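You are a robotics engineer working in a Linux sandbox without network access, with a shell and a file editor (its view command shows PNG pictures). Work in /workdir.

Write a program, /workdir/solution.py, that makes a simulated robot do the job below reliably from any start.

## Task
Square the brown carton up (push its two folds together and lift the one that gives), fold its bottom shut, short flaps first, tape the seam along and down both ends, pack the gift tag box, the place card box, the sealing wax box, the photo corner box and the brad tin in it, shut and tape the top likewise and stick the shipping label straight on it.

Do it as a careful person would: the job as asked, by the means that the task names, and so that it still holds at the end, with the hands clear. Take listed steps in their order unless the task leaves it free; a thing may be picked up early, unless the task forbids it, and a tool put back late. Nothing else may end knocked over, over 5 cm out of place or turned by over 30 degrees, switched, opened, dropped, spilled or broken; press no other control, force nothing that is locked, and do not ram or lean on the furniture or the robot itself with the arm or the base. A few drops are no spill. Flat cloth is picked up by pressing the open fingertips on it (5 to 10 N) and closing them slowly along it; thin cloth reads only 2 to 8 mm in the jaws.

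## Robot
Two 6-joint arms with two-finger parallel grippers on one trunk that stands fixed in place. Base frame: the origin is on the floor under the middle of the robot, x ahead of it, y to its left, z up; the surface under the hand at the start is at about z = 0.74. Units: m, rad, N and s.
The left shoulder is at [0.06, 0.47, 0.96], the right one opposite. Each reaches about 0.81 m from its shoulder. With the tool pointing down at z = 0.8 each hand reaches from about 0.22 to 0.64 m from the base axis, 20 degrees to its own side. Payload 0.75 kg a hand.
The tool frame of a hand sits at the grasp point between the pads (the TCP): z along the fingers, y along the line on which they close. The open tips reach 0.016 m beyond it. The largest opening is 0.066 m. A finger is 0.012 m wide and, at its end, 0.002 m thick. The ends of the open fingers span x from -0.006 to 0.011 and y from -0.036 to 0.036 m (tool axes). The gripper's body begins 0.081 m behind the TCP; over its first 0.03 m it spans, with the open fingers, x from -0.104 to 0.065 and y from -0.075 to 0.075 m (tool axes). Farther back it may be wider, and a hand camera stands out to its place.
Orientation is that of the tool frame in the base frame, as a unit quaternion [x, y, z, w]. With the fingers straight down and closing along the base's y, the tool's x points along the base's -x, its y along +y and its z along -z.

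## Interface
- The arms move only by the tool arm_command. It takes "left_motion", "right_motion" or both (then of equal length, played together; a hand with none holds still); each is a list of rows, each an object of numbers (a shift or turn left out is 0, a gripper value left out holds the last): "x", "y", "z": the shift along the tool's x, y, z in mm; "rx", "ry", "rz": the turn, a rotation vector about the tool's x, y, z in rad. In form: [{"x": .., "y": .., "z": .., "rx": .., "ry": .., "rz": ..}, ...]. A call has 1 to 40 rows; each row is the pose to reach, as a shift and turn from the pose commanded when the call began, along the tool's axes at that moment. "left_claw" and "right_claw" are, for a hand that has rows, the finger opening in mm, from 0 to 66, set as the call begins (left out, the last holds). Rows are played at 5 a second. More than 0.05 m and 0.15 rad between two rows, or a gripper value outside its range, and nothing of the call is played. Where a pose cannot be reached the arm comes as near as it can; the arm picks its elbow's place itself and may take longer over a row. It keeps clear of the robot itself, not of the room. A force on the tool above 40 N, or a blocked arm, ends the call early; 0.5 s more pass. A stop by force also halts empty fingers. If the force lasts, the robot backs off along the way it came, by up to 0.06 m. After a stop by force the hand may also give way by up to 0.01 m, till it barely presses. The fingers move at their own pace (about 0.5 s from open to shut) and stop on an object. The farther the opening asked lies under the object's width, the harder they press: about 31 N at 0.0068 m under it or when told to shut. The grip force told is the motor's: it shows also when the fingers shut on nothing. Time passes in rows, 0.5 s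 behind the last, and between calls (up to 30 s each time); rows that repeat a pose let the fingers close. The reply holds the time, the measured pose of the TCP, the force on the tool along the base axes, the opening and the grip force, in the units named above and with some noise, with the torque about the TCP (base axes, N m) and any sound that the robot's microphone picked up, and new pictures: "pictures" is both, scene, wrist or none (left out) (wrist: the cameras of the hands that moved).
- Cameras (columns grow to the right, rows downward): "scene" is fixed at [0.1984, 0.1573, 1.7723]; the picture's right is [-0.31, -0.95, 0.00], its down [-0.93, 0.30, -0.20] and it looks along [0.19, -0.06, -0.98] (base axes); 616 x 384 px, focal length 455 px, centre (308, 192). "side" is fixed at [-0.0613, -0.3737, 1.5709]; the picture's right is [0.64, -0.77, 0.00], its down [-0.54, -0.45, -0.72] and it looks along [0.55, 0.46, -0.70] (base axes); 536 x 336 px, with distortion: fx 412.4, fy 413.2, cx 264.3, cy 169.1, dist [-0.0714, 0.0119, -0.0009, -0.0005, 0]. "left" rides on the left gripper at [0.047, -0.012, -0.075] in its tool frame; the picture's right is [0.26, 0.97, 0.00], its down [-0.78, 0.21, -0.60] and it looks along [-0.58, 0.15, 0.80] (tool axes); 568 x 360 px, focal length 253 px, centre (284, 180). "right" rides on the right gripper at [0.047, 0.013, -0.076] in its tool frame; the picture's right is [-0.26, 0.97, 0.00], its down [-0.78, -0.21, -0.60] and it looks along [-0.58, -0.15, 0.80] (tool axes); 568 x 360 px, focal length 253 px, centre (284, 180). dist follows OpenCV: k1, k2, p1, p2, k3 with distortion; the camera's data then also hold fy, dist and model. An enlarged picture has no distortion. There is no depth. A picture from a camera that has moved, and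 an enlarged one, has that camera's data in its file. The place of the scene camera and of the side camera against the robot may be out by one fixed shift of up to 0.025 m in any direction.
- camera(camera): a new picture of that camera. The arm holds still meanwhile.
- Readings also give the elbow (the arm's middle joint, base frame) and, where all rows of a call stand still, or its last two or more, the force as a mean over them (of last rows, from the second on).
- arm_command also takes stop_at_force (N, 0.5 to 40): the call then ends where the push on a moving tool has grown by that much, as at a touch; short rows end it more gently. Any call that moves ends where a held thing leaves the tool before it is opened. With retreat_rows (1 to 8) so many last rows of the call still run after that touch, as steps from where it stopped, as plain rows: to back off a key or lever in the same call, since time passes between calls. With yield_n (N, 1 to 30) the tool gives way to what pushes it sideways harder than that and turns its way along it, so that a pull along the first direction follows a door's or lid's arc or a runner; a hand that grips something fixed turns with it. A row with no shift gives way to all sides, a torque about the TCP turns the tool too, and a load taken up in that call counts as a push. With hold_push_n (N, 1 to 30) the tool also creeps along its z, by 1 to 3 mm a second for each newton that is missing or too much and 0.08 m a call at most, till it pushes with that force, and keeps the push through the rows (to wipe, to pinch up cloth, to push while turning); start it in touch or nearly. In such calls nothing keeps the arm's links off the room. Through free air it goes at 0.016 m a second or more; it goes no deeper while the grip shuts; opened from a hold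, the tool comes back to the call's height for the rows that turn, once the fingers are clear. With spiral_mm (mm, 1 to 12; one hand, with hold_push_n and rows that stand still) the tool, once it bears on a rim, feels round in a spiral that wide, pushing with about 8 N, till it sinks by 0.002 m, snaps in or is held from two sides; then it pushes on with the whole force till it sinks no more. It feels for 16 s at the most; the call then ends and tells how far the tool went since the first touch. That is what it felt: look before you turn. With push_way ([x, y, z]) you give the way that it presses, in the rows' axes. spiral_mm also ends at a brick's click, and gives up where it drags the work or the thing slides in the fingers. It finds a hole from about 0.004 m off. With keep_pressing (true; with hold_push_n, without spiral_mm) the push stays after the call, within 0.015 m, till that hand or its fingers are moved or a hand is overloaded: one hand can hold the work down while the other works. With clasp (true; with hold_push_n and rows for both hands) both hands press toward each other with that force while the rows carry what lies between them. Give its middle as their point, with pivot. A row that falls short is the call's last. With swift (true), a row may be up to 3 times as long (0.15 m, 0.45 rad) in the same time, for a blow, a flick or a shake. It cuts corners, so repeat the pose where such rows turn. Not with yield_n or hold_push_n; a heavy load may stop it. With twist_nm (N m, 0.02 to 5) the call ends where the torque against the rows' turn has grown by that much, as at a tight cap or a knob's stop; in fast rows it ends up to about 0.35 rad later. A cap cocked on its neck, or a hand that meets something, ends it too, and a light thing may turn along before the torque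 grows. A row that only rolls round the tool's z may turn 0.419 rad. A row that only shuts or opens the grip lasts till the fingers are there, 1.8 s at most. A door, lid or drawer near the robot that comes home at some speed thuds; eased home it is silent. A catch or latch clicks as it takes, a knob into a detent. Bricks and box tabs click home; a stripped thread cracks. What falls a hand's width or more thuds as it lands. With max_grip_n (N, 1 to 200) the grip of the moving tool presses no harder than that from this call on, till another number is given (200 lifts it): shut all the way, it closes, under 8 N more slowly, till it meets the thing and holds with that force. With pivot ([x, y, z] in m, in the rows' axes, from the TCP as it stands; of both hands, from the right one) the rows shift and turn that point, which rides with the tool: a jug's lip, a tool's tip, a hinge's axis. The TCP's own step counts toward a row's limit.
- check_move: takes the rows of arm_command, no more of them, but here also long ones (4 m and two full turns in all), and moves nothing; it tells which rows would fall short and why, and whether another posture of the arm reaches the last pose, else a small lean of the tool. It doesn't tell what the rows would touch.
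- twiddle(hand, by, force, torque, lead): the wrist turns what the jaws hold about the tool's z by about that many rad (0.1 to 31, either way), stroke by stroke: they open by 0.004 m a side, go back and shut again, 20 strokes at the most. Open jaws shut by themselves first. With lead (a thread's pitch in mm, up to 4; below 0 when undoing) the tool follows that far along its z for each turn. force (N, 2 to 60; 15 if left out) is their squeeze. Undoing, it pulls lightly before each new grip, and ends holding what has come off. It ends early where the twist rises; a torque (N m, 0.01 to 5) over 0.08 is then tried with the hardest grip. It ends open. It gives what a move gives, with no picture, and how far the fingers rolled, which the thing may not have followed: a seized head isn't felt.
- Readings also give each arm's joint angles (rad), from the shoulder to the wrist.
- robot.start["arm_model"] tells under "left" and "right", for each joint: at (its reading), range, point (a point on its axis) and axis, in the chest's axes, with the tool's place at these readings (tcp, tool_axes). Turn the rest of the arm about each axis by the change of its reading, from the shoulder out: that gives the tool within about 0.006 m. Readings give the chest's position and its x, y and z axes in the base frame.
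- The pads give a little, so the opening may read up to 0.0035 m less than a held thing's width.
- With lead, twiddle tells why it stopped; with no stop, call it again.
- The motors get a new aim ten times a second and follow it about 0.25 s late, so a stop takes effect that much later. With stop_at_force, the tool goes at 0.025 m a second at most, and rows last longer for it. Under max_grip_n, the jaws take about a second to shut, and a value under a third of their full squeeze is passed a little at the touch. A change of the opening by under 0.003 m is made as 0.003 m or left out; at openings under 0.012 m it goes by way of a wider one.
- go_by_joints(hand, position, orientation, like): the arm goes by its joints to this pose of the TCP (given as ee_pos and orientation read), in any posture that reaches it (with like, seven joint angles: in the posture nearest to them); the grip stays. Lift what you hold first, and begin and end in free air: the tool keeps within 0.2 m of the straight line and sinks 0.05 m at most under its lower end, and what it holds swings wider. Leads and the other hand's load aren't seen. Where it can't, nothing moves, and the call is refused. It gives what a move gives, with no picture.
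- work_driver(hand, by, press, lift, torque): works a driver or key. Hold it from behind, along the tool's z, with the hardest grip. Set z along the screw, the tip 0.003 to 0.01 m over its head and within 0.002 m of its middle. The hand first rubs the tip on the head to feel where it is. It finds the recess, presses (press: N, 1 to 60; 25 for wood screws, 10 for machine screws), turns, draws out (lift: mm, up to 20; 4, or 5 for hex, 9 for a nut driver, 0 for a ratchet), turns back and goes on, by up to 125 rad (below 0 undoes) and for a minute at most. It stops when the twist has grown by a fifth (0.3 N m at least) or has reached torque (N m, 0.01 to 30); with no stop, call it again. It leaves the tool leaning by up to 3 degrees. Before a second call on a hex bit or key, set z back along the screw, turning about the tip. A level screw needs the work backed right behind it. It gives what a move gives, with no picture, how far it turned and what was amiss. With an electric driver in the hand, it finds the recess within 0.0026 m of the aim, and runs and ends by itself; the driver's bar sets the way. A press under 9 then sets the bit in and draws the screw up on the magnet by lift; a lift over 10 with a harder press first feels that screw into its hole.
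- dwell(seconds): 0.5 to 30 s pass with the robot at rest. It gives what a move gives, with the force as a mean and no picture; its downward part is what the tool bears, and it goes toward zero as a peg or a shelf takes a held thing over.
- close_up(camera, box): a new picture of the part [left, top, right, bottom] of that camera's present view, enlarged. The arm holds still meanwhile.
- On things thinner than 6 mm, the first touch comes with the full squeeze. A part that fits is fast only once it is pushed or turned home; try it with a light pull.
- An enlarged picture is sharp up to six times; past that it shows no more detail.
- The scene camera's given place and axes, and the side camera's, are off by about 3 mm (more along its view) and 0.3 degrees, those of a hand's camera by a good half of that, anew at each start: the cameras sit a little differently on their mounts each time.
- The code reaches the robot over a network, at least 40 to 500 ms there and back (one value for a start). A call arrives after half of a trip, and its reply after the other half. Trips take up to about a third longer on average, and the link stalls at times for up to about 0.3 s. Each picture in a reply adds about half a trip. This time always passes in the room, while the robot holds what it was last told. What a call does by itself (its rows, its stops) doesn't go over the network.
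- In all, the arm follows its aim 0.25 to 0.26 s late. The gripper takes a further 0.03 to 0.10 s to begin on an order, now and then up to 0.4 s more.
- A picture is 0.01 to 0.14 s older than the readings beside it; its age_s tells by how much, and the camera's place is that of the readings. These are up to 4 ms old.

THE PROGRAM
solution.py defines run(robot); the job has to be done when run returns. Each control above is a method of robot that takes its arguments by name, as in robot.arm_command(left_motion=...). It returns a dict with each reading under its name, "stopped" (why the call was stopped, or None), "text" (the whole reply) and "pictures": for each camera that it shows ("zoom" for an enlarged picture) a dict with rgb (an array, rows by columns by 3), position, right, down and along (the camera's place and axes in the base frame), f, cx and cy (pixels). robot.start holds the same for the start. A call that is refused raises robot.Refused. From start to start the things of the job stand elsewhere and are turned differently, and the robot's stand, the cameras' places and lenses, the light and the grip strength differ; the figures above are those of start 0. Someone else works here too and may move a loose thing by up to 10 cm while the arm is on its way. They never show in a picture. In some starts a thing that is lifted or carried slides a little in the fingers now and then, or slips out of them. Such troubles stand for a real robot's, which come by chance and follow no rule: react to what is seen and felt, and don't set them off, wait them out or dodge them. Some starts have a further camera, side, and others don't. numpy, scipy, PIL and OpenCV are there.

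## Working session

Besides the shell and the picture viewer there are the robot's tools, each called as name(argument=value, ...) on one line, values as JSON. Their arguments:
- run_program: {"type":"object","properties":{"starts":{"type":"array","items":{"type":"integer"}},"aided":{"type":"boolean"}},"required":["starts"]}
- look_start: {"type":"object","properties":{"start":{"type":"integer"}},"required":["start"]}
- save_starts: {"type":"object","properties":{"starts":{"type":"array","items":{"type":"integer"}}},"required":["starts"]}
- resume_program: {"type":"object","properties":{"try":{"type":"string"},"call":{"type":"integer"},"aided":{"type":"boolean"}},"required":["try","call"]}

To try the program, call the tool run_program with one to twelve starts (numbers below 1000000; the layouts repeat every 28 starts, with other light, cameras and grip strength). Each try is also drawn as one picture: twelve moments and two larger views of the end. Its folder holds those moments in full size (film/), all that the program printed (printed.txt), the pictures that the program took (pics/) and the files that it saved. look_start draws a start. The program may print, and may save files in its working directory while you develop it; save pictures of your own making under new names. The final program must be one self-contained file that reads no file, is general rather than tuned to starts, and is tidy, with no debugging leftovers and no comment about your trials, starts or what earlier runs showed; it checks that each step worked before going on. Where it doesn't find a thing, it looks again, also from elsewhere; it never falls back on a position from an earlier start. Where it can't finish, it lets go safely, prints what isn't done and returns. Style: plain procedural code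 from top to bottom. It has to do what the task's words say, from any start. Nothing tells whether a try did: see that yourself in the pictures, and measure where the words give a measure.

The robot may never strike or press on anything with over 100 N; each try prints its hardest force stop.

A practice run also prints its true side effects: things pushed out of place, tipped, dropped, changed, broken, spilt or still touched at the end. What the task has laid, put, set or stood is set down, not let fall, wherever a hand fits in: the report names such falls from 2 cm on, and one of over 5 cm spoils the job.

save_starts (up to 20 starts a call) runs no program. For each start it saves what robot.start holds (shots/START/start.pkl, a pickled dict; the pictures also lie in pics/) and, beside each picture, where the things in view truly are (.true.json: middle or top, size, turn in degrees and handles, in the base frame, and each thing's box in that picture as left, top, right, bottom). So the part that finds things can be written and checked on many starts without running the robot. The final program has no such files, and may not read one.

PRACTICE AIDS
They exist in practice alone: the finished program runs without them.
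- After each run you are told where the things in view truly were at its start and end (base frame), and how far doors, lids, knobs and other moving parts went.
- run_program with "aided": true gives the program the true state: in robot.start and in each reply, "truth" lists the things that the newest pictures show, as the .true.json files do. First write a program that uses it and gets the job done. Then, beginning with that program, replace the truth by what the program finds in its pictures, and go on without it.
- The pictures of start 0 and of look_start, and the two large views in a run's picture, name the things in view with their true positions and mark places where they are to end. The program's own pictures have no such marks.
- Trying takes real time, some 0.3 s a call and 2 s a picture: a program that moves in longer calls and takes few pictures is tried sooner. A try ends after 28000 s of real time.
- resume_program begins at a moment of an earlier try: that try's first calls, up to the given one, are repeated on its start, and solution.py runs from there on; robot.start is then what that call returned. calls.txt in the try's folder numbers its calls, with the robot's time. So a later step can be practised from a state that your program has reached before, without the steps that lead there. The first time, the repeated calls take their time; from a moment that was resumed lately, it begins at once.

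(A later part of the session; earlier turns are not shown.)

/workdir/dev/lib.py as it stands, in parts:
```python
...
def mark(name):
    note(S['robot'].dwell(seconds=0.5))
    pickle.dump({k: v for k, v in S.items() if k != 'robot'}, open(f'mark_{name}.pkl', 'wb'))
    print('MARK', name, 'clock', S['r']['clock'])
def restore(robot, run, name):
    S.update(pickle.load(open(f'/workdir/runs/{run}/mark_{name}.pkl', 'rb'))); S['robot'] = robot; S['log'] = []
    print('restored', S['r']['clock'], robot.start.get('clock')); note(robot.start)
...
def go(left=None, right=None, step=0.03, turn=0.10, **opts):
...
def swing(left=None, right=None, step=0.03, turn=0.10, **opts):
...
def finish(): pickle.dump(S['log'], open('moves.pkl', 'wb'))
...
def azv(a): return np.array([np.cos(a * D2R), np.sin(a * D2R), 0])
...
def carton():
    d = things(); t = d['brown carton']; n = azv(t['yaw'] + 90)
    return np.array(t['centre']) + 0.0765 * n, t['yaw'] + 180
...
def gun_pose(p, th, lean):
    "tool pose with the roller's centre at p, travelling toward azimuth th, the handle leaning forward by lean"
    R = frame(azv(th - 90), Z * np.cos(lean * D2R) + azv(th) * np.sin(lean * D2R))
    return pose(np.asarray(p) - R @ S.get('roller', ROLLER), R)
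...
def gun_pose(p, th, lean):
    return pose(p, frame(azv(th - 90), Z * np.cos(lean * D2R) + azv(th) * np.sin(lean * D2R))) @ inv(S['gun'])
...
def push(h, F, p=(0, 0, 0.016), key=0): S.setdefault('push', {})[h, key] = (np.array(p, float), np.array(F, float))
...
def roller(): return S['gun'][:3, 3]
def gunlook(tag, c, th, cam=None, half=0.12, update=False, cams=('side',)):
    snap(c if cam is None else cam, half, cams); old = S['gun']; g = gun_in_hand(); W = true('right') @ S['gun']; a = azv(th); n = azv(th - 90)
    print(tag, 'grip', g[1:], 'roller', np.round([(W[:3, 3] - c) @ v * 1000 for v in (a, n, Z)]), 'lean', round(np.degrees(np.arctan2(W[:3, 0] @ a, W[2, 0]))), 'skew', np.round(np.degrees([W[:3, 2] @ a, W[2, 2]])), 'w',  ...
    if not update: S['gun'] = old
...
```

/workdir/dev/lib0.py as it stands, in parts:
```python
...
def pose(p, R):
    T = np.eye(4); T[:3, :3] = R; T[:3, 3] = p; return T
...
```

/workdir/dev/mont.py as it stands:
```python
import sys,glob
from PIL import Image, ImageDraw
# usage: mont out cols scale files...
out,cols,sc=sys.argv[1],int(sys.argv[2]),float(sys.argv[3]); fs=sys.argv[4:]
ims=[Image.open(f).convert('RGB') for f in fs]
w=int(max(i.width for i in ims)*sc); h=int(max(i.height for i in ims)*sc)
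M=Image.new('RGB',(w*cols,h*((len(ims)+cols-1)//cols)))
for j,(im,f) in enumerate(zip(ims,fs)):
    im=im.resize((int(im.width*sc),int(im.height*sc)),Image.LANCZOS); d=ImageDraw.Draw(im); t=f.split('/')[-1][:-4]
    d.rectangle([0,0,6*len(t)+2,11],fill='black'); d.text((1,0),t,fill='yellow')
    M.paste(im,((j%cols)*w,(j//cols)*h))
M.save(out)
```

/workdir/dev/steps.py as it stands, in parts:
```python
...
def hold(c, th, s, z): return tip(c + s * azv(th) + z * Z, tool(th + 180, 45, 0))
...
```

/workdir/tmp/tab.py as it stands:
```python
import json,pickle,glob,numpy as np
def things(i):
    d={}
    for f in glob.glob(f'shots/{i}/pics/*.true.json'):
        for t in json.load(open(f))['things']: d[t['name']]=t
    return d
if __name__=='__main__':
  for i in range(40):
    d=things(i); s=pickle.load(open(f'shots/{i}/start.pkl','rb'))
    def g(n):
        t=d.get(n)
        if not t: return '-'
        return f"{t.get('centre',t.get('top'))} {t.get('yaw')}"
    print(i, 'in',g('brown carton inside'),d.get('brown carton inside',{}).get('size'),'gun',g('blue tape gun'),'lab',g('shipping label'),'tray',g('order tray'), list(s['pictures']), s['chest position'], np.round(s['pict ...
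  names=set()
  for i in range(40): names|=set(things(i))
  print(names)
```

```bash
cd /workdir; python3 dev/mont.py tmp/m.png 3 1 runs/070_start5/s*.png; ls runs/070_start5
```

```text
calls.txt
film
film.png
mark_end.pkl
moves.pkl
pics
printed.txt
s032_side.png
s033_side.png
s034_side.png
s035_side.png
s036_side.png
s037_side.png
s038_side.png
s039_side.png
s040_side.png
s041_side.png
solution.py
```

View /workdir/tmp/m.png

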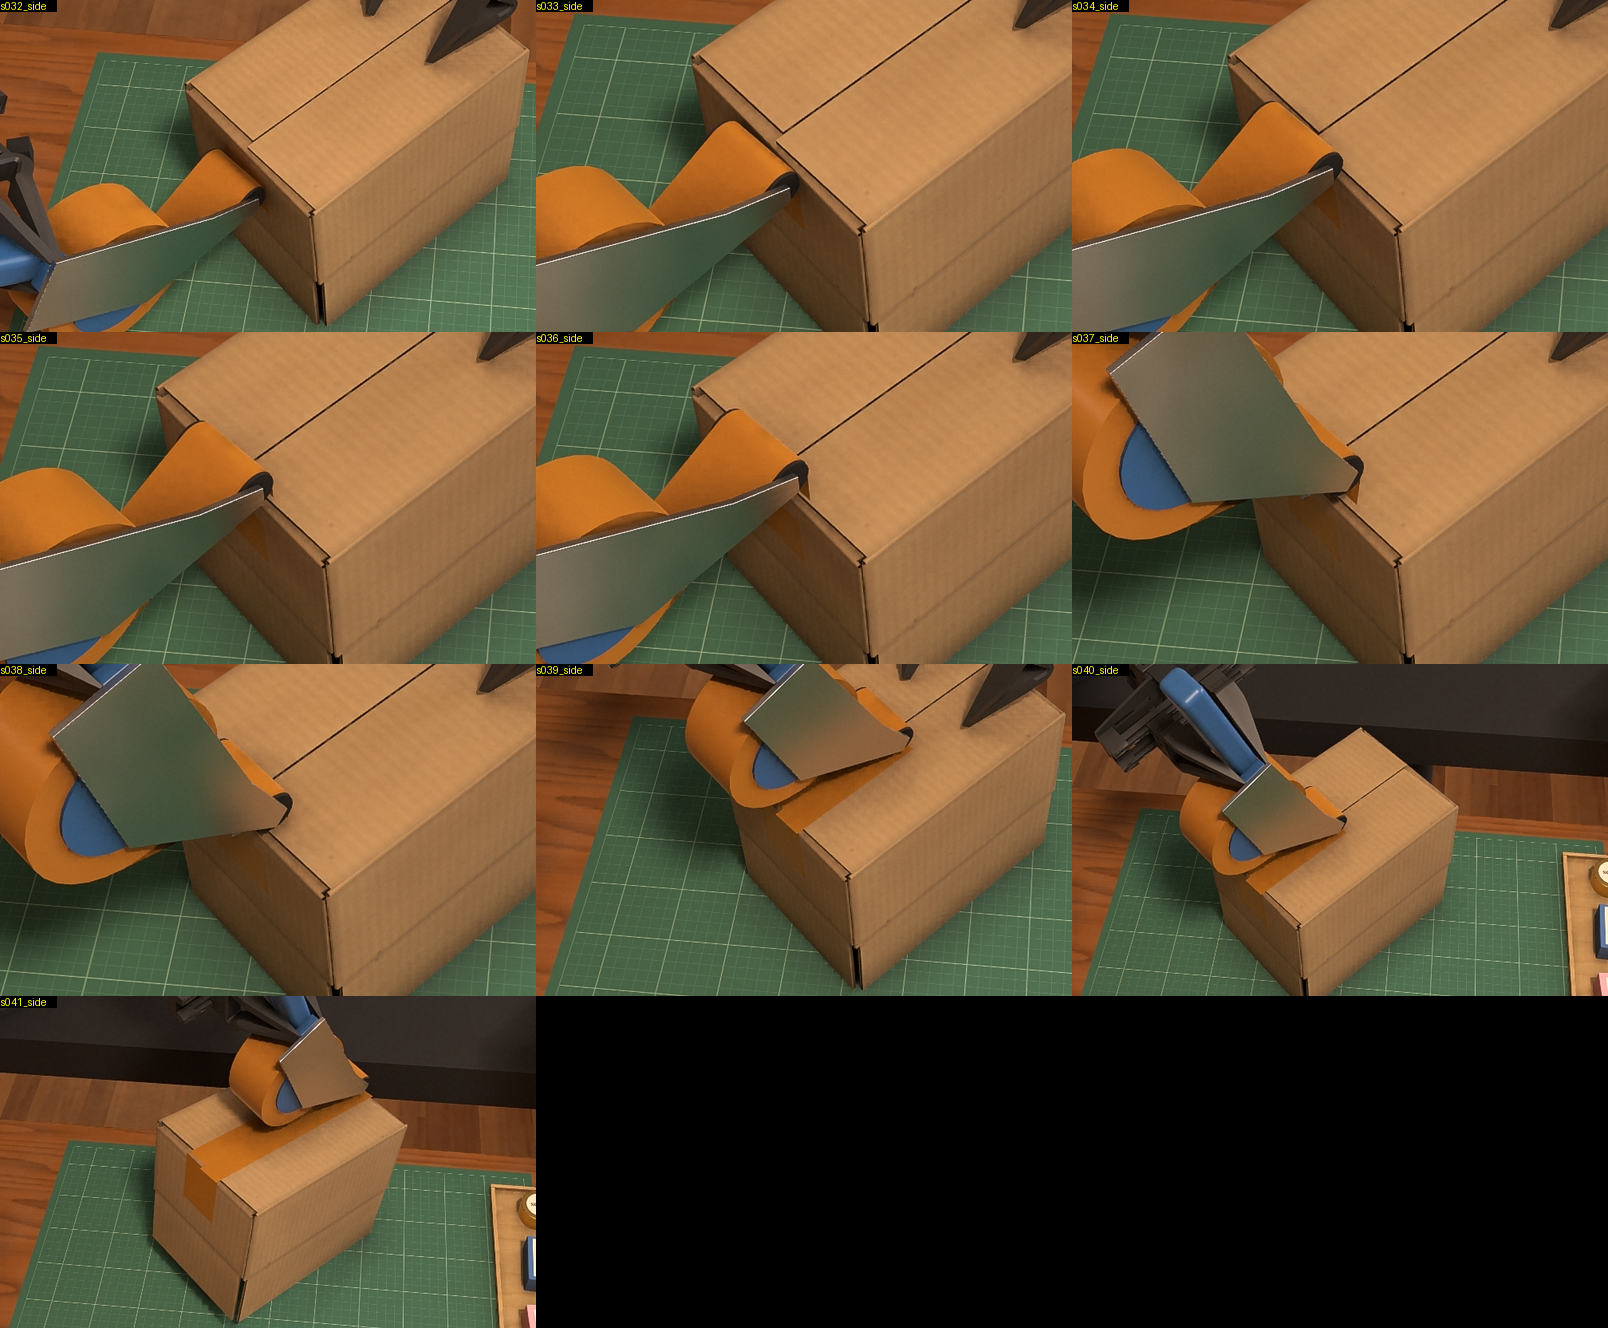

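```bash
cd /workdir
cat > solution.py <<'EOF'
import sys; sys.path.insert(0, '/workdir/dev')
from steps import *
def run(robot):
    restore(robot, '068_start5', 'wall')
    c, th = carton(); c[2] = 0.9135; a = azv(th); c -= 0.003 * a; cam = c - 0.10 * a - 0.01 * Z
    G = lambda s, z, lean: gun_pose(c + s * a + z * Z, th, lean)
    push('right', 4 * a, roller())
    go(right=G(-0.126, 0.035, -58), step=0.005)
    push('right', 0 * a, roller()); go(right=G(-0.11, 0.035, 5), step=0.01); gunlook('air', c, th, cam, 0.09, update=True)
    go(right=G(-0.11, 0.0125, 5), step=0.005)
    push('right', -6 * Z, roller()); go(right=[G(-0.105, 0.0125, 5), G(-0.03, 0.0125, 5)], step=0.008); gunlook('top', c, th, cam, 0.12)
    push('left', 0 * Z); go(left=[hold(c, th, 0.04, 0.02), hold(c, th, 0.06, 0.1)]); swing(left=pose([0.35, 0.35, 1.05], DOWN))
    mark('free')
    go(right=G(0.06, 0.0125, 10), step=0.008); gunlook('end', c, th, c, 0.17, update=True)
    mark('end')
    push('right', -2 * Z, roller()); go(right=G(0.10, 0.0125, 50), step=0.008); gunlook('lean', c, th, c + 0.1 * a, 0.12, cams=('side', 'scene'))
    push('right', 0 * Z, roller())
    for s, z in ((0.126, 0.0), (0.122, -0.015), (0.118, -0.03), (0.114, -0.05)):
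        go(right=G(s, z, 58), step=0.004); gunlook((s, z), c, th, c + 0.1 * a, 0.12, cams=('side', 'scene'))
    mark('far')
    finish()
EOF
```

```text
(no output)
```

resume_program(try="068_start5", call=127, aided=true)

```text
start 5: the program ran to its end; ended at 289 s after 28 calls; force stops 0; side effects: order tape gun is still touched; order tape gun does not stay where it was left; picture: runs/071_start5/film.png
truly, at the start (base frame, m): brown carton middle [0.43, 0.09, 0.742], turned -90.0 degrees; gift tag box middle [0.52, 0.39, 0.759], turned -93.0 degrees; brown carton inside top [0.388, 0.09, 0.818], turned -90.0 degrees; place card box middle [0.52, 0.3, 0.76], turned -87.0 degrees; sealing wax box middle [0.385, 0.39, 0.757], turned -87.0 degrees; photo corner box middle [0.41, 0.3, 0.758], turned -93.0 degrees; brad tin middle [0.33, 0.3, 0.756], turned -90.0 degrees; shipping label middle [0.414, -0.425, 0.815], turned -90.0 degrees; brown carton back bottom flap middle [0.344, -0.06, 0.751], turned to 0.0 degrees (shut 90.0, open 0.0); brown carton back wall middle [0.43, -0.06, 0.751], turned to 178.0 degrees (shut 90.0, open 0.0); order tray middle [0.435, 0.345, 0.745], turned -90.0 degrees; brown carton front bottom flap middle [0.344, 0.09, 0.742], turned to 0.0 degrees (shut 90.0, open 0.0); brown carton back top flap middle [0.517, -0.06, 0.751], turned to 0.0 degrees (shut 90.0, open 0.0); brown carton left bottom flap middle [0.348, 0.125, 0.748], turned to 0.0 degrees (shut 90.0, open 0.0); brown carton left wall middle [0.43, 0.125, 0.748], turned to 2.0 degrees (shut 90.0, open 0.0); blue tape gun middle [0.446, -0.265, 0.769], turned 0.0 degrees
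truly, at the end (base frame, m): brown carton middle [0.351, -0.089, 0.864], turned -41.0 degrees; gift tag box middle [0.52, 0.39, 0.759], turned -93.0 degrees; brown carton inside top [0.401, -0.031, 0.906], turned -41.0 degrees; place card box middle [0.52, 0.3, 0.76], turned -87.0 degrees; sealing wax box middle [0.385, 0.39, 0.757], turned -87.0 degrees; photo corner box middle [0.41, 0.3, 0.758], turned -93.0 degrees; brad tin middle [0.33, 0.3, 0.756], turned -90.0 degrees; shipping label middle [0.414, -0.425, 0.815], turned -90.0 degrees; blue tape gun middle [0.24, 0.11, 0.975], turned -41.0 degrees; brown carton left wall middle [0.319, 0.04, 0.864], turned to 87.4 degrees (shut 90.0, open 0.0); brown carton left bottom flap middle [0.347, 0.014, 0.905], turned to 95.4 degrees (shut 90.0, open 0.0); brown carton left top flap middle [0.319, 0.04, 0.782], turned to -0.0 degrees (shut 90.0, open 0.0); brown carton front bottom flap middle [0.376, -0.06, 0.912], turned to 90.4 degrees (shut 90.0, open 0.0); brown carton back bottom flap middle [0.431, -0.006, 0.912], turned to 90.3 degrees (shut 90.0, open 0.0); brown carton back wall middle [0.456, 0.023, 0.864], turned to 92.6 degrees (shut 90.0, open 0.0); order tray middle [0.435, 0.345, 0.745], turned -90.0 degrees
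truly, parts that move: brown carton back bottom flap turns from 90 (shut) to 0 (open) degrees: 0 at the start, 0 to 90.4 on the way, 90.3 at the end; brown carton back wall turns from 90 (shut) to 0 (open) degrees: 178 at the start, 92.6 to 178 on the way, 92.6 at the end; brown carton front bottom flap turns from 90 (shut) to 0 (open) degrees: 0 at the start, 0 to 90.5 on the way, 90.4 at the end; brown carton back top flap turns from 90 (shut) to 0 (open) degrees: 0 at the start, 0 to 0 on the way, 0 at the end; brown carton left bottom flap turns from 90 (shut) to 0 (open) degrees: 0 at the start, 0 to 95.5 on the way, 95.4 at the end; brown carton left wall turns from 90 (shut) to 0 (open) degrees: 2 at the start, 2 to 87.4 on the way, 87.4 at the end; brown carton right bottom flap turns from 90 (shut) to 0 (open) degrees: 94 at the start, 94 to 94 on the way, 94 at the end; brown carton left top flap turns from 90 (shut) to 0 (open) degrees: -0 at the start, -0 to -0 on the way, -0 at the end
restored 242.6 242.6
TEXT 245.2 ['heard: rip']
air grip (6.1, -0.9) roller [-114.    9.   32.] lean 5 skew [0. 2.] w 21.9 23.5 [ 0.3952 -0.0253] 139.0
TEXT 255.2 ['heard: rip, rip']
top grip (6.3, -0.2) roller [-30.   0.  12.] lean 4 skew [-0. -0.] w 21.9 24.0 [ 0.3952 -0.0253] 139.0
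MARK free clock 262.8
TEXT 266.4 ['heard: rip, rip, rip']
end grip (5.5, -0.3) roller [59.  2. 11.] lean 10 skew [ 0. -1.] w 21.9 24.2 [ 0.3952 -0.0253] 139.0
MARK end clock 268.1
TEXT 273.2 ['heard: rip']
lean grip (5.2, -1.3) roller [97.  1. 12.] lean 51 skew [ 0. -1.] w 21.9 23.9 [ 0.3952 -0.0253] 139.0
(0.126, 0.0) grip (4.9, 0.4) roller [131.   0.  -3.] lean 57 skew [-0. -0.] w 21.9 24.4 [ 0.3982 -0.0283] 139.0
(0.122, -0.015) grip (5.3, 0.3) roller [126.   2. -20.] lean 57 skew [ 0. -0.] w 21.9 24.3 [ 0.3982 -0.0283] 139.0
(0.118, -0.03) grip (5.8, -0.1) roller [121.   3. -35.] lean 57 skew [1. 0.] w 21.9 24.2 [ 0.3982 -0.0283] 139.0
(0.114, -0.05) grip (5.3, -0.0) roller [117.   1. -56.] lean 57 skew [ 0. -0.] w 21.9 24.2 [ 0.4012 -0.0313] 139.0
MARK far clock 288.9
```

```bash
cd /workdir; python3 dev/mont.py tmp/m.png 4 0.75 runs/071_start5/s*.png; grep dwell runs/071_start5/calls.txt | tail -3
```

```text
136 262.8 s dwell
139 268.1 s dwell
155 288.9 s dwell
```

View /workdir/tmp/m.png

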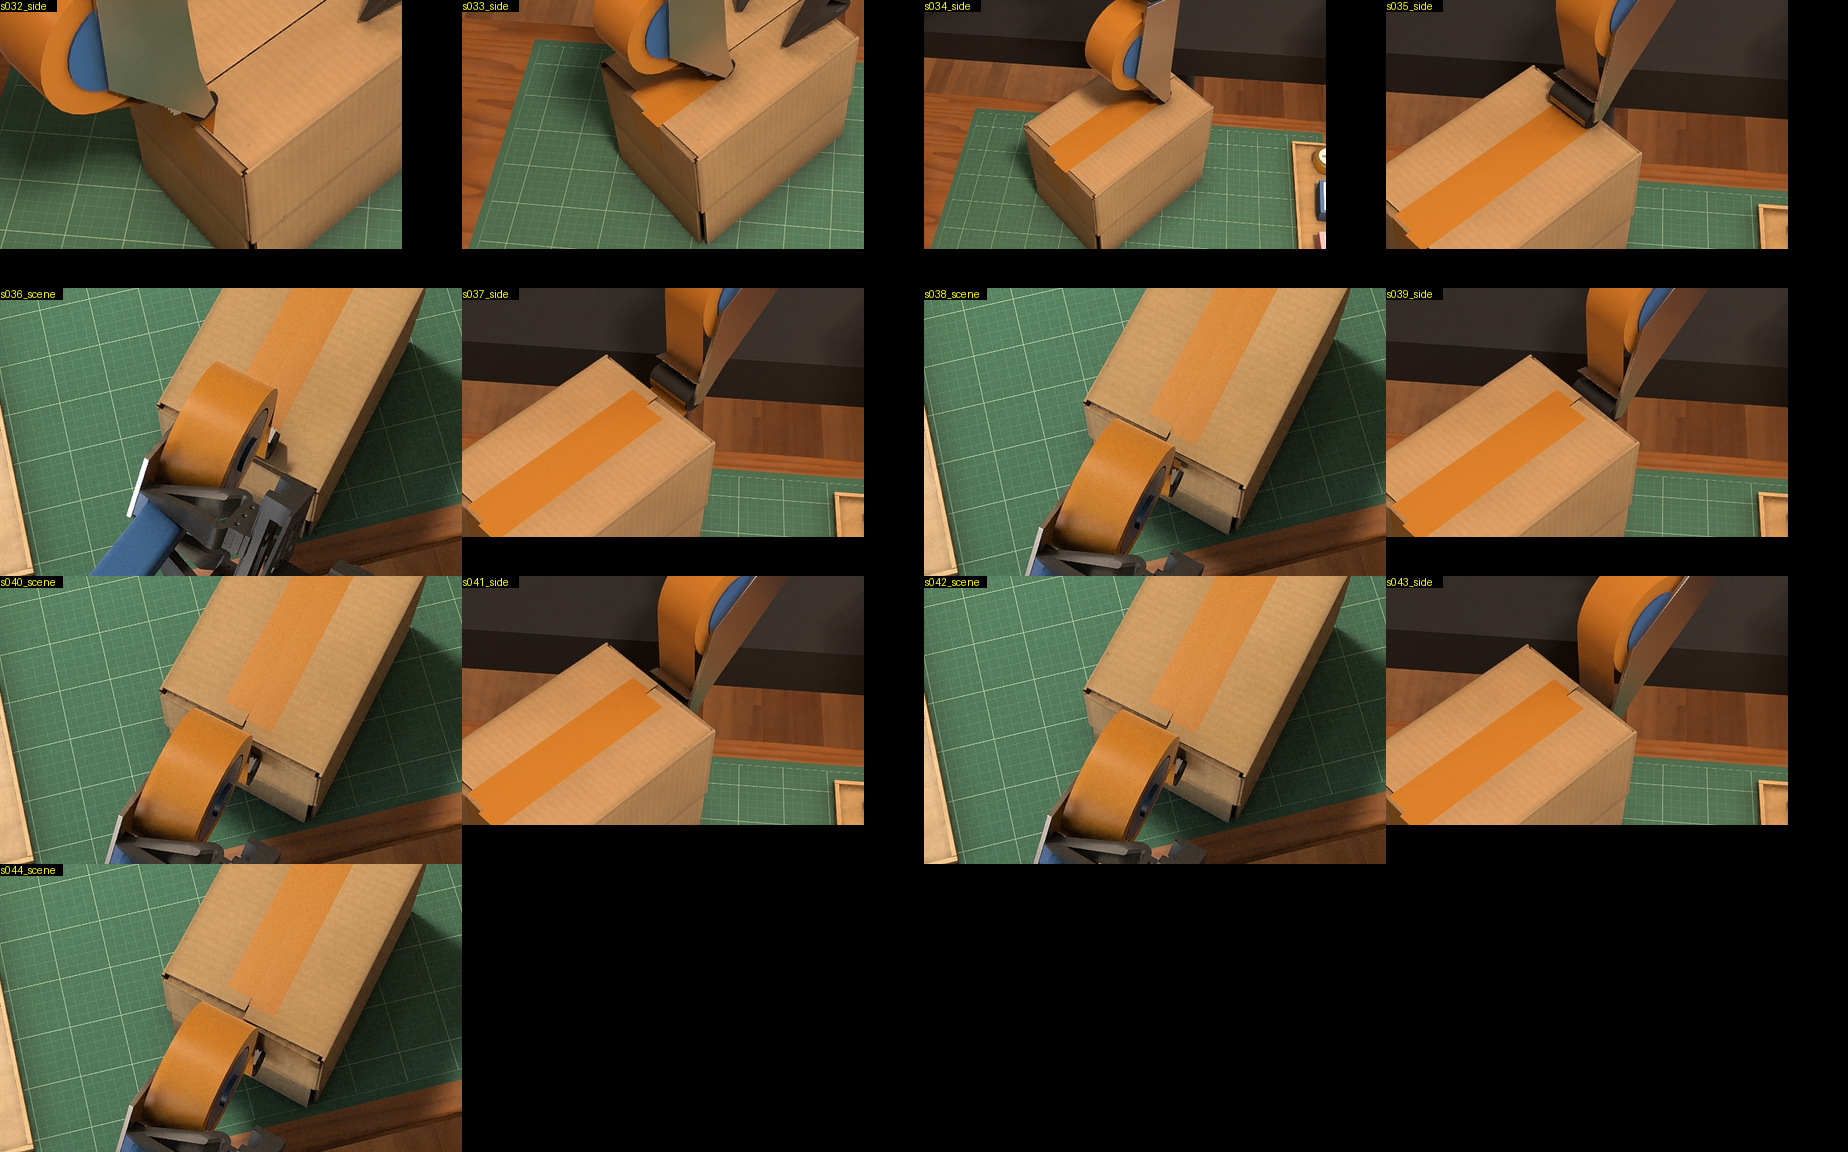

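```bash
cd /workdir; cat > solution.py <<'EOF'
import sys; sys.path.insert(0, '/workdir/dev')
from steps import *
def run(robot):
    restore(robot, '071_start5', 'end')
    c, th = carton(); c[2] = 0.9135; a = azv(th); c -= 0.003 * a; cam = c + 0.10 * a - 0.01 * Z
    G = lambda s, z, lean: gun_pose(c + s * a + z * Z, th, lean)
    push('right', -5 * Z, roller()); go(right=G(0.11, 0.0125, 28), step=0.008); gunlook('lean', c, th, cam, 0.08)
    push('right', 0 * Z, roller())
    for s, z, l in ((0.122, 0.009, 35), (0.126, -0.003, 50), (0.122, -0.015, 58), (0.118, -0.03, 58), (0.114, -0.05, 58)):
        go(right=G(s, z, l), step=0.004); gunlook((s, z), c, th, cam, 0.08, cams=('side', 'scene'))
    mark('far')
    finish()
EOF
```

```text
(no output)
```

resume_program(try="071_start5", call=139, aided=true)

```text
start 5: the program ran to its end; ended at 292 s after 18 calls; force stops 0; side effects: order tape gun is still touched; order tape gun does not stay where it was left; picture: runs/072_start5/film.png
truly, at the start (base frame, m): brown carton middle [0.43, 0.09, 0.742], turned -90.0 degrees; gift tag box middle [0.52, 0.39, 0.759], turned -93.0 degrees; brown carton inside top [0.388, 0.09, 0.818], turned -90.0 degrees; place card box middle [0.52, 0.3, 0.76], turned -87.0 degrees; sealing wax box middle [0.385, 0.39, 0.757], turned -87.0 degrees; photo corner box middle [0.41, 0.3, 0.758], turned -93.0 degrees; brad tin middle [0.33, 0.3, 0.756], turned -90.0 degrees; shipping label middle [0.414, -0.425, 0.815], turned -90.0 degrees; brown carton back bottom flap middle [0.344, -0.06, 0.751], turned to 0.0 degrees (shut 90.0, open 0.0); brown carton back wall middle [0.43, -0.06, 0.751], turned to 178.0 degrees (shut 90.0, open 0.0); order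 tray middle [0.435, 0.345, 0.745], turned -90.0 degrees; brown carton front bottom flap middle [0.344, 0.09, 0.742], turned to 0.0 degrees (shut 90.0, open 0.0); brown carton back top flap middle [0.517, -0.06, 0.751], turned to 0.0 degrees (shut 90.0, open 0.0); brown carton left bottom flap middle [0.348, 0.125, 0.748], turned to 0.0 degrees (shut 90.0, open 0.0); brown carton left wall middle [0.43, 0.125, 0.748], turned to 2.0 degrees (shut 90.0, open 0.0); blue tape gun middle [0.446, -0.265, 0.769], turned 0.0 degrees
truly, at the end (base frame, m): brown carton middle [0.351, -0.089, 0.864], turned -41.0 degrees; gift tag box middle [0.52, 0.39, 0.759], turned -93.0 degrees; brown carton inside top [0.401, -0.031, 0.906], turned -41.0 degrees; place card box middle [0.52, 0.3, 0.76], turned -87.0 degrees; sealing wax box middle [0.385, 0.39, 0.757], turned -87.0 degrees; photo corner box middle [0.41, 0.3, 0.758], turned -93.0 degrees; brad tin middle [0.33, 0.3, 0.756], turned -90.0 degrees; shipping label middle [0.414, -0.425, 0.815], turned -90.0 degrees; blue tape gun middle [0.241, 0.111, 0.976], turned -41.0 degrees; brown carton left wall middle [0.319, 0.04, 0.864], turned to 87.4 degrees (shut 90.0, open 0.0); brown carton left bottom flap middle [0.346, 0.014, 0.905], turned to 95.4 degrees (shut 90.0, open 0.0); brown carton left top flap middle [0.319, 0.04, 0.782], turned to -0.0 degrees (shut 90.0, open 0.0); brown carton front bottom flap middle [0.376, -0.06, 0.912], turned to 90.4 degrees (shut 90.0, open 0.0); brown carton back bottom flap middle [0.431, -0.006, 0.912], turned to 90.4 degrees (shut 90.0, open 0.0); brown carton back wall middle [0.456, 0.023, 0.864], turned to 92.6 degrees (shut 90.0, open 0.0); order tray middle [0.435, 0.345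, 0.745], turned -90.0 degrees
truly, parts that move: brown carton back bottom flap turns from 90 (shut) to 0 (open) degrees: 0 at the start, 0 to 90.4 on the way, 90.4 at the end; brown carton back wall turns from 90 (shut) to 0 (open) degrees: 178 at the start, 92.6 to 178 on the way, 92.6 at the end; brown carton front bottom flap turns from 90 (shut) to 0 (open) degrees: 0 at the start, 0 to 90.5 on the way, 90.4 at the end; brown carton back top flap turns from 90 (shut) to 0 (open) degrees: 0 at the start, 0 to 0 on the way, 0 at the end; brown carton left bottom flap turns from 90 (shut) to 0 (open) degrees: 0 at the start, 0 to 95.5 on the way, 95.4 at the end; brown carton left wall turns from 90 (shut) to 0 (open) degrees: 2 at the start, 2 to 87.4 on the way, 87.4 at the end; brown carton right bottom flap turns from 90 (shut) to 0 (open) degrees: 94 at the start, 94 to 94 on the way, 94 at the end; brown carton left top flap turns from 90 (shut) to 0 (open) degrees: -0 at the start, -0 to -0 on the way, -0 at the end
restored 268.1 268.1
TEXT 271.8 ['heard: rip, rip']
lean grip (5.1, -2.3) roller [101.   0.  13.] lean 31 skew [-0. -1.] w 22.1 24.2 [ 0.3942 -0.0243] 139.0
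(0.122, 0.009) grip (5.7, 0.2) roller [127.   4.   7.] lean 34 skew [0. 0.] w 21.9 24.3 [ 0.3952 -0.0253] 139.0
(0.126, -0.003) grip (5.7, 0.1) roller [129.   3.  -7.] lean 49 skew [0. 0.] w 21.9 24.9 [ 0.3952 -0.0253] 139.0
(0.122, -0.015) grip (5.1, 0.2) roller [125.   1. -19.] lean 57 skew [-0. -0.] w 21.9 23.7 [ 0.3952 -0.0253] 139.0
(0.118, -0.03) grip (5.6, 0.4) roller [123.   3. -34.] lean 57 skew [0. 0.] w 21.9 24.5 [ 0.3972 -0.0273] 139.0
(0.114, -0.05) grip (5.4, 0.2) roller [118.   2. -56.] lean 57 skew [0. 0.] w 21.9 24.0 [ 0.4012 -0.0313] 139.0
MARK far clock 292.0
```

```bash
cd /workdir; python3 dev/mont.py tmp/m.png 4 0.75 runs/072_start5/s*.png; grep dwell runs/072_start5/calls.txt | tail -1
```

```text
157 292.0 s dwell
```

View /workdir/tmp/m.png

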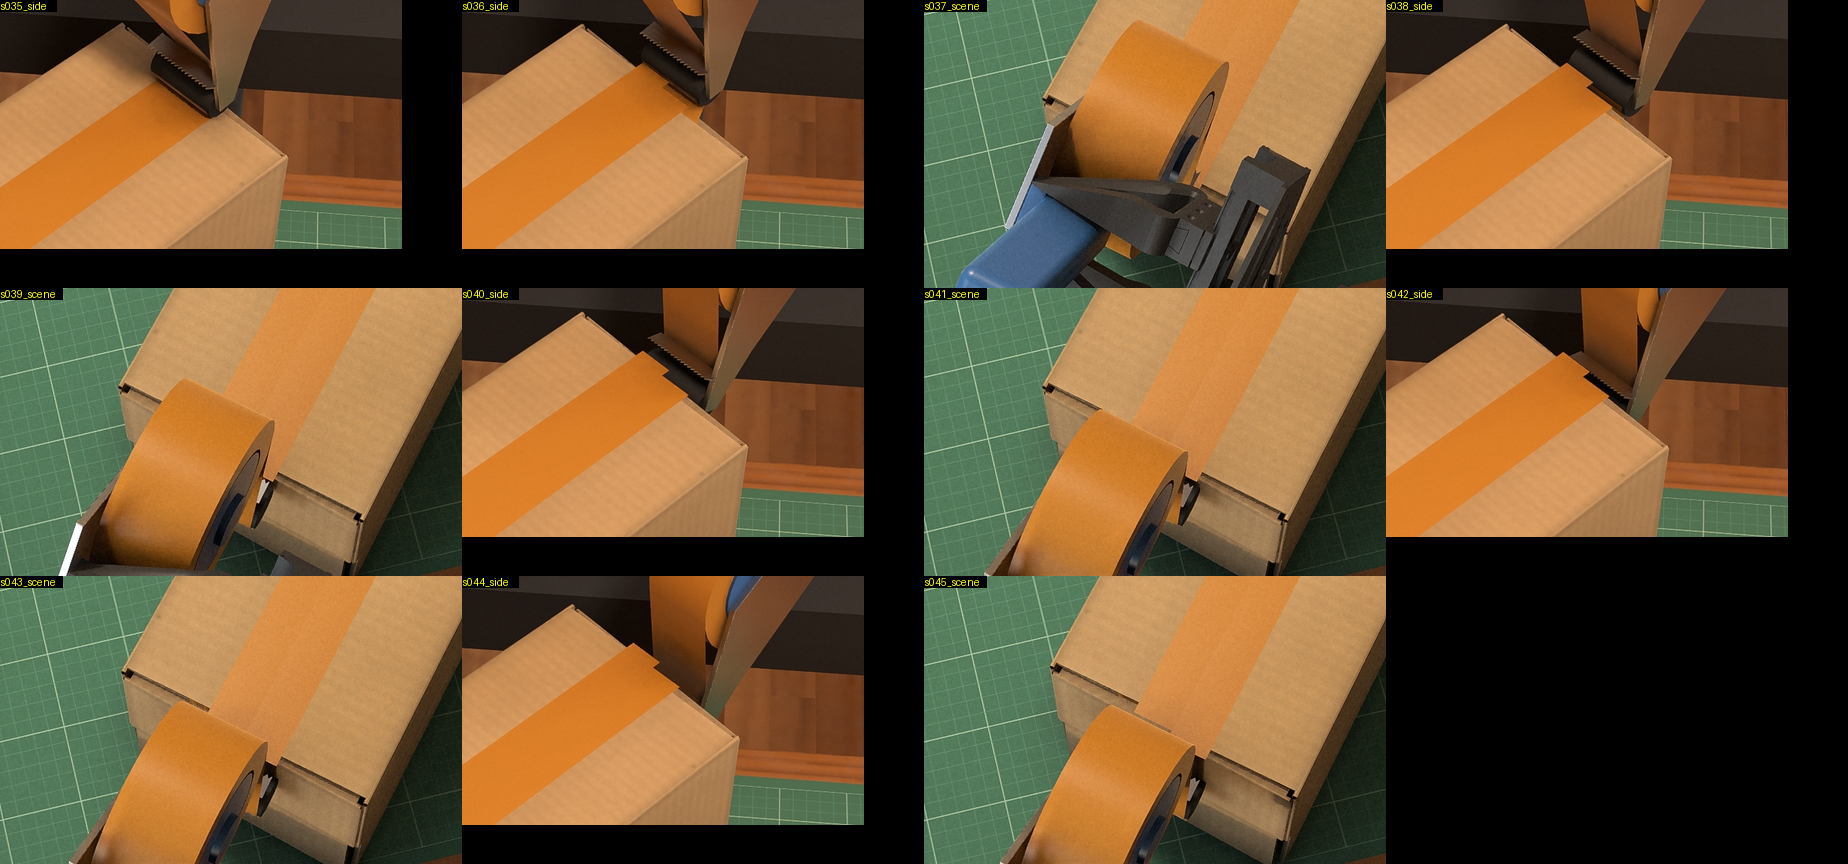

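```bash
cd /workdir; cat > solution.py <<'EOF'
import sys; sys.path.insert(0, '/workdir/dev')
from steps import *
def run(robot):
    restore(robot, '072_start5', 'far')
    c, th = carton(); c[2] = 0.9135; a = azv(th); c -= 0.003 * a; cam = c + 0.10 * a - 0.01 * Z
    G = lambda s, z, lean: gun_pose(c + s * a + z * Z, th, lean)
    go(right=G(0.15, -0.05, 50), step=0.005); gunlook('off', c, th, cam, 0.1, cams=('scene',))
    go(right=G(0.17, -0.03, 30), step=0.005); gunlook('off', c, th, cam, 0.1, cams=('scene',))
    go(right=G(0.17, 0.04, 20), step=0.008); gunlook('off', c, th, cam, 0.1, cams=('scene','side'))
    go(right=G(0.05, 0.09, 0), step=0.01); gunlook('off', c, th, cam, 0.1, cams=('scene','side'))
    finish()
EOF
```

```text
(no output)
```

resume_program(try="072_start5", call=157, aided=true)

```text
start 5: the program ran to its end; ended at 308 s after 10 calls; force stops 0; side effects: order tape gun is still touched; picture: runs/073_start5/film.png
truly, at the start (base frame, m): brown carton middle [0.43, 0.09, 0.742], turned -90.0 degrees; gift tag box middle [0.52, 0.39, 0.759], turned -93.0 degrees; brown carton inside top [0.388, 0.09, 0.818], turned -90.0 degrees; place card box middle [0.52, 0.3, 0.76], turned -87.0 degrees; sealing wax box middle [0.385, 0.39, 0.757], turned -87.0 degrees; photo corner box middle [0.41, 0.3, 0.758], turned -93.0 degrees; brad tin middle [0.33, 0.3, 0.756], turned -90.0 degrees; shipping label middle [0.414, -0.425, 0.815], turned -90.0 degrees; brown carton back bottom flap middle [0.344, -0.06, 0.751], turned to 0.0 degrees (shut 90.0, open 0.0); brown carton back wall middle [0.43, -0.06, 0.751], turned to 178.0 degrees (shut 90.0, open 0.0); order tray middle [0.435, 0.345, 0.745], turned -90.0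 degrees; brown carton front bottom flap middle [0.344, 0.09, 0.742], turned to 0.0 degrees (shut 90.0, open 0.0); brown carton back top flap middle [0.517, -0.06, 0.751], turned to 0.0 degrees (shut 90.0, open 0.0); brown carton left bottom flap middle [0.348, 0.125, 0.748], turned to 0.0 degrees (shut 90.0, open 0.0); brown carton left wall middle [0.43, 0.125, 0.748], turned to 2.0 degrees (shut 90.0, open 0.0); blue tape gun middle [0.446, -0.265, 0.769], turned 0.0 degrees
truly, at the end (base frame, m): brown carton middle [0.351, -0.089, 0.864], turned -41.0 degrees; gift tag box middle [0.52, 0.39, 0.759], turned -93.0 degrees; brown carton inside top [0.401, -0.031, 0.906], turned -41.0 degrees; place card box middle [0.52, 0.3, 0.76], turned -87.0 degrees; sealing wax box middle [0.385, 0.39, 0.757], turned -87.0 degrees; photo corner box middle [0.41, 0.3, 0.758], turned -93.0 degrees; brad tin middle [0.33, 0.3, 0.756], turned -90.0 degrees; shipping label middle [0.414, -0.425, 0.815], turned -90.0 degrees; blue tape gun middle [0.403, -0.032, 1.145], turned 149.0 degrees; brown carton back bottom flap middle [0.431, -0.006, 0.912], turned to 90.4 degrees (shut 90.0, open 0.0); brown carton front bottom flap middle [0.376, -0.06, 0.912], turned to 90.4 degrees (shut 90.0, open 0.0); brown carton left bottom flap middle [0.346, 0.014, 0.905], turned to 95.4 degrees (shut 90.0, open 0.0); brown carton right bottom flap middle [0.46, -0.08, 0.906], turned to 94.0 degrees (shut 90.0, open 0.0); order tray middle [0.435, 0.345, 0.745], turned -90.0 degrees; brown carton back wall middle [0.456, 0.023, 0.864], turned to 92.6 degrees (shut 90.0, open 0.0); brown carton left wall middle [0.319, 0.04, 0.864], turned to 87.4 degrees (shut 90.0, open 0.0)
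truly, parts that move: brown carton back bottom flap turns from 90 (shut) to 0 (open) degrees: 0 at the start, 0 to 90.4 on the way, 90.4 at the end; brown carton back wall turns from 90 (shut) to 0 (open) degrees: 178 at the start, 92.6 to 178 on the way, 92.6 at the end; brown carton front bottom flap turns from 90 (shut) to 0 (open) degrees: 0 at the start, 0 to 90.4 on the way, 90.4 at the end; brown carton back top flap turns from 90 (shut) to 0 (open) degrees: 0 at the start, 0 to 0 on the way, 0 at the end; brown carton left bottom flap turns from 90 (shut) to 0 (open) degrees: 0 at the start, 0 to 95.5 on the way, 95.4 at the end; brown carton left wall turns from 90 (shut) to 0 (open) degrees: 2 at the start, 2 to 87.4 on the way, 87.4 at the end; brown carton right bottom flap turns from 90 (shut) to 0 (open) degrees: 94 at the start, 94 to 94 on the way, 94 at the end; brown carton right wall turns from 90 (shut) to 0 (open) degrees: 87.4 at the start, 87.4 to 87.4 on the way, 87.4 at the end
restored 292.0 292.0
off grip (5.9, 0.2) roller [152.   4. -56.] lean 49 skew [0. 0.] w 21.9 24.3 [ 0.4012 -0.0313] 139.0
off grip (5.7, 0.6) roller [176.   2. -35.] lean 29 skew [0. 0.] w 21.9 23.5 [ 0.4012 -0.0313] 139.0
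off grip (5.9, 0.5) roller [174.   3.  40.] lean 19 skew [0. 0.] w 21.9 24.9 [ 0.4012 -0.0313] 139.0
TEXT 307.3 ['heard: snap']
off grip (5.4, 0.1) roller [52. -0. 91.] lean 0 skew [ 0. -0.] w 21.9 23.7 [ 0.4012 -0.0313] 139.0
```

```bash
cd /workdir; python3 dev/mont.py tmp/m.png 3 0.9 runs/073_start5/s*.png
```

```text
(no output)
```

View /workdir/tmp/m.png

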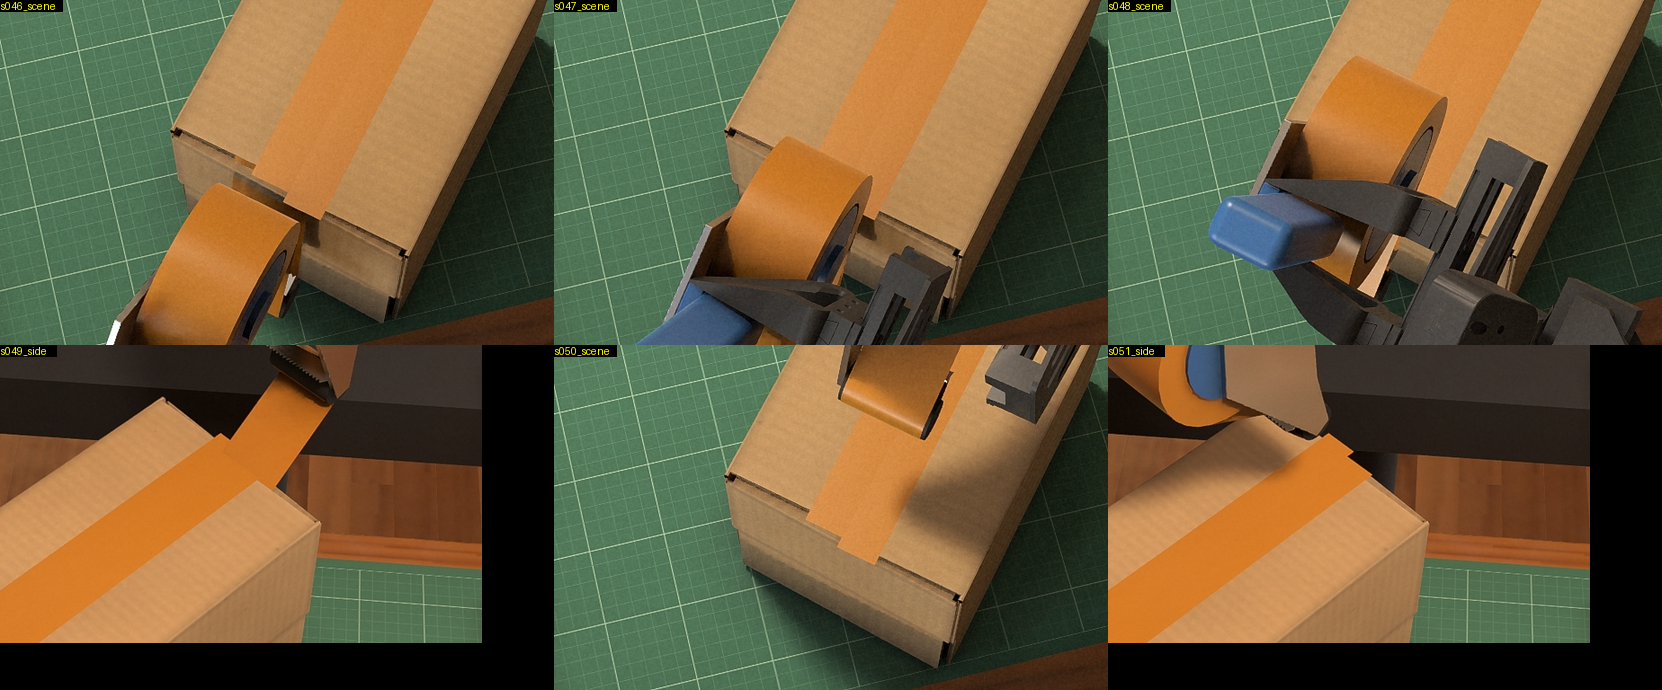

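```bash
cd /workdir
cat tmp/tab2.py; python3 tmp/tab2.py; cat tmp/g1.py
```

```text
import sys; sys.path.insert(0,'tmp')
from tab import *
for i in range(30):
    d=things(i); s=pickle.load(open(f'shots/{i}/start.pkl','rb'))
    def g(n):
        t=d.get(n)
        if not t: return '      -       '
        c=t.get('centre',t.get('top')); return '%3d %4d %4d'%(c[0]*1000,c[1]*1000,t.get('yaw',0))
    sc=s['pictures']['scene']
    print('%2d'%i,'| in',g('brown carton inside'),'| gun',g('blue tape gun'),'| lab',g('shipping label'),'| tray',g('order tray'),'| sheet',g('carton leaflet'),'| cam',np.round(sc['position'],2),int(sc['f']),'S' if 'side' in s['pictures'] else '', s['chest position'][2])
print([ (n,t.get('size')) for i in range(40) for n,t in things(i).items() if n in('carton leaflet','label feeder')][:3])
 0 | in 349   89  -76 | gun 456 -211   -1 | lab 472 -360 -111 | tray 449  372  -94 | sheet       -        | cam [0.2  0.16 1.77] 454 S 0.9599
 1 | in 377   23  -77 | gun       -        | lab 352 -470  -78 | tray 434  286  -89 | sheet       -        | cam [0.22 0.06 1.77] 399 S 0.9601
 2 | in 371  145  -96 | gun       -        | lab 409 -375 -106 | tray       -        | sheet       -        | cam [0.01 0.16 2.08] 527 S 0.96
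 3 | in 343  118  -77 | gun       -        | lab 397 -362  -98 | tray 436  390  -89 | sheet       -        | cam [0.   0.13 2.09] 527 S 0.9599
 4 | in 406   57  -87 | gun       -        | lab 345 -457  -67 | tray 435  345  -90 | sheet       -        | cam [0.21 0.11 1.79] 399 S 0.96
 5 | in 388   90  -90 | gun 446 -265    0 | lab 414 -425  -90 | tray 435  345  -90 | sheet       -        | cam [-0.02  0.11  2.08] 527 S 0.9598
 6 | in 387    5  -76 | gun       -        | lab 439 -502  -94 | tray 493  280  -90 | sheet       -        | cam [ 0.34 -0.37  1.77] 308 S 0.96
 7 | in 381   52 -101 | gun       -        | lab 360 -463 -125 | tray 390  286  -90 | sheet       -        | cam [0.32 0.01 2.15] 467 S 0.96
 8 | in 438  190  -90 | gun 496 -164    0 | lab 464 -325  -90 | tray 485  445  -90 | sheet       -        | cam [ 0.2  -0.18  1.73] 356 S 0.9599
 9 | in 408   27  -93 | gun       -        | lab 456 -488 -110 | tray 493  290  -89 | sheet       -        | cam [0.23 0.03 1.79] 463 S 0.9598
10 | in 452  114  -87 | gun       -        | lab 566 -380 -105 | tray 527  379  -87 | sheet       -        | cam [ 0.27 -0.04  1.79] 489 S 0.96
11 | in 388   90  -90 | gun       -        | lab 369 -461  -60 | tray       -        | sheet       -        | cam [0.26 0.21 1.8 ] 279 S 0.9599
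12 | in 403   99 -105 | gun       -        | lab 341 -435 -102 | tray 434  327  -90 | sheet       -        | cam [0.24 0.01 1.79] 483 S 0.9601
13 | in 438   90  -90 | gun       -        | lab 464 -425  -90 | tray 485  345  -90 | sheet       -        | cam [ 0.19 -0.04  1.77] 508 S 0.96
14 | in 424  157  -83 | gun 418 -193   -6 | lab 448 -367 -113 | tray 435  395  -90 | sheet       -        | cam [0.16 0.27 1.74] 410 S 0.9598
15 | in 394  148  -90 | gun 413 -232    2 | lab 365 -387  -82 | tray 432  388  -91 | sheet       -        | cam [0.16 0.14 1.79] 477 S 0.9599
16 | in 431  160 -109 | gun 408 -209    6 | lab 396 -366  -87 | tray 431  389  -88 | sheet       -        | cam [0.22 0.04 1.78] 527 S 0.96
17 | in 451   74 -121 | gun 520 -252   15 | lab 474 -436  -90 | tray 482  334  -88 | sheet       -        | cam [ 0.57 -0.    1.8 ] 389 S 0.96
18 | in 380   85 -113 | gun       -        | lab 390 -417 -109 | tray 430  331   88 | sheet       -        | cam [0.18 0.1  1.77] 361 S 0.9603
19 | in 453  -33  -82 | gun       -        | lab 486 -547  -97 | tray 535  245  -90 | sheet       -        | cam [0.32 0.07 1.8 ] 459 S 0.9599
20 | in 438   51 -101 | gun 487 -289   -2 | lab 511 -458  -91 | tray       -        | sheet       -        | cam [0.2  0.16 1.97] 521 S 0.96
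21 | in 394  172  -69 | gun 519 -157    3 | lab 509 -352  -73 | tray 471  432  -87 | sheet       -        | cam [0.18 0.1  1.78] 464 S 0.96
22 | in 387   94  -93 | gun 415 -242    0 | lab 399 -458  -75 | tray 435  345  -90 | sheet       -        | cam [ 0.11 -0.17  2.14] 527 S 0.9602
23 | in 364   79  -82 | gun       -        | lab 357 -417  -86 | tray 435  345  -90 | sheet       -        | cam [0.17 0.04 1.78] 485 S 0.9599
24 | in 422  115  -91 | gun       -        | lab 437 -438  -72 | tray 480  343  -90 | sheet       -        | cam [ 0.25 -0.09  1.79] 485 S 0.96
25 | in 417  -29  -81 | gun       -        | lab 525 -532 -116 | tray 485  245  -90 | sheet       -        | cam [ 0.31 -0.42  1.76] 332 S 0.96
26 | in 362  122  -71 | gun 414 -199  -12 | lab 483 -405  -55 | tray 443  390  -91 | sheet       -        | cam [0.19 0.09 1.82] 451 S 0.96
27 | in 434   26  -91 | gun       -        | lab 493 -509  -73 | tray 482  288  -93 | sheet       -        | cam [ 0.62 -0.04  1.83] 437 S 0.9599
28 | in 349   89  -76 | gun       -        | lab 472 -360 -111 | tray 449  372  -94 | sheet       -        | cam [0.25 0.14 1.79] 434 S 0.96
29 | in 377   23  -77 | gun       -        | lab 352 -470  -78 | tray       -        | sheet       -        | cam [0.04 0.13 2.08] 527 S 0.9598
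[]
import sys; sys.path.insert(0,'/workdir/dev')
from lib import *
def load(h,q,com=None):
    T=fk(h,q); sh=np.array([0.06,0.47*SIDE[h],0.96]); w=T[:3,3]-0.1998*T[:3,2]-sh; r=unit(w*[1,1,0])
    re=0.3058*np.cos(1.3748-q[1]); f=np.cos(q[1]+q[2]-np.pi/2)
    G=9.81*(0.798*0.7*re+1.115*(re+0.148*f)+1.124*(w@r+0.085*T[:3,2]@r))
    if com is not None: G+=4.9*((T@np.r_[com,1])[:3]-sh)@r
    return G
def gq(p,th,lean,delta,u=0.18):
    S['gun']=gun_grip(delta,u); T=gun_pose(p,th,lean); q=ik('right',T,True)
    if q is None: return None,99,9
    return q,load('right',q,(S['gun']@[0.133,0.045,0,1])[:3]),np.linalg.norm(T[:3,3]-0.1998*T[:3,2]-[0.06,-0.47,0.96])
if __name__=='__main__':
    for rw in (0.47,0.5,0.53):
        S['gun']=gun_grip(10,0.18); R=gun_pose([0,0,0],125,-58)[:3,:3]
        q=ik('right',pose(np.array([0.06,-0.47,0.93])+rw*azv(2)+0.1998*R[:,2],R),True); print(rw,load('right',q,(S['gun']@[0.133,0.045,0,1])[:3]))
    for c in ([0.42,0.0],[0.38,0.0],[0.40,-0.05],[0.36,0.03],[0.45,-0.07],[0.40,0.05]):
      for delta in (10,-15):
        out=[]
        for th in (125,130,135,140,145,150):
            a=azv(th); C=np.r_[c,0.79]
            A=gq(C-0.126*a,th,-58,delta); B=gq(C+0.126*a,th,55,delta)
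            out.append('%d: %.1f %.1f r%.2f'%(th,A[1],B[1],B[2]))
        print(c,delta,' | '.join(out))
```

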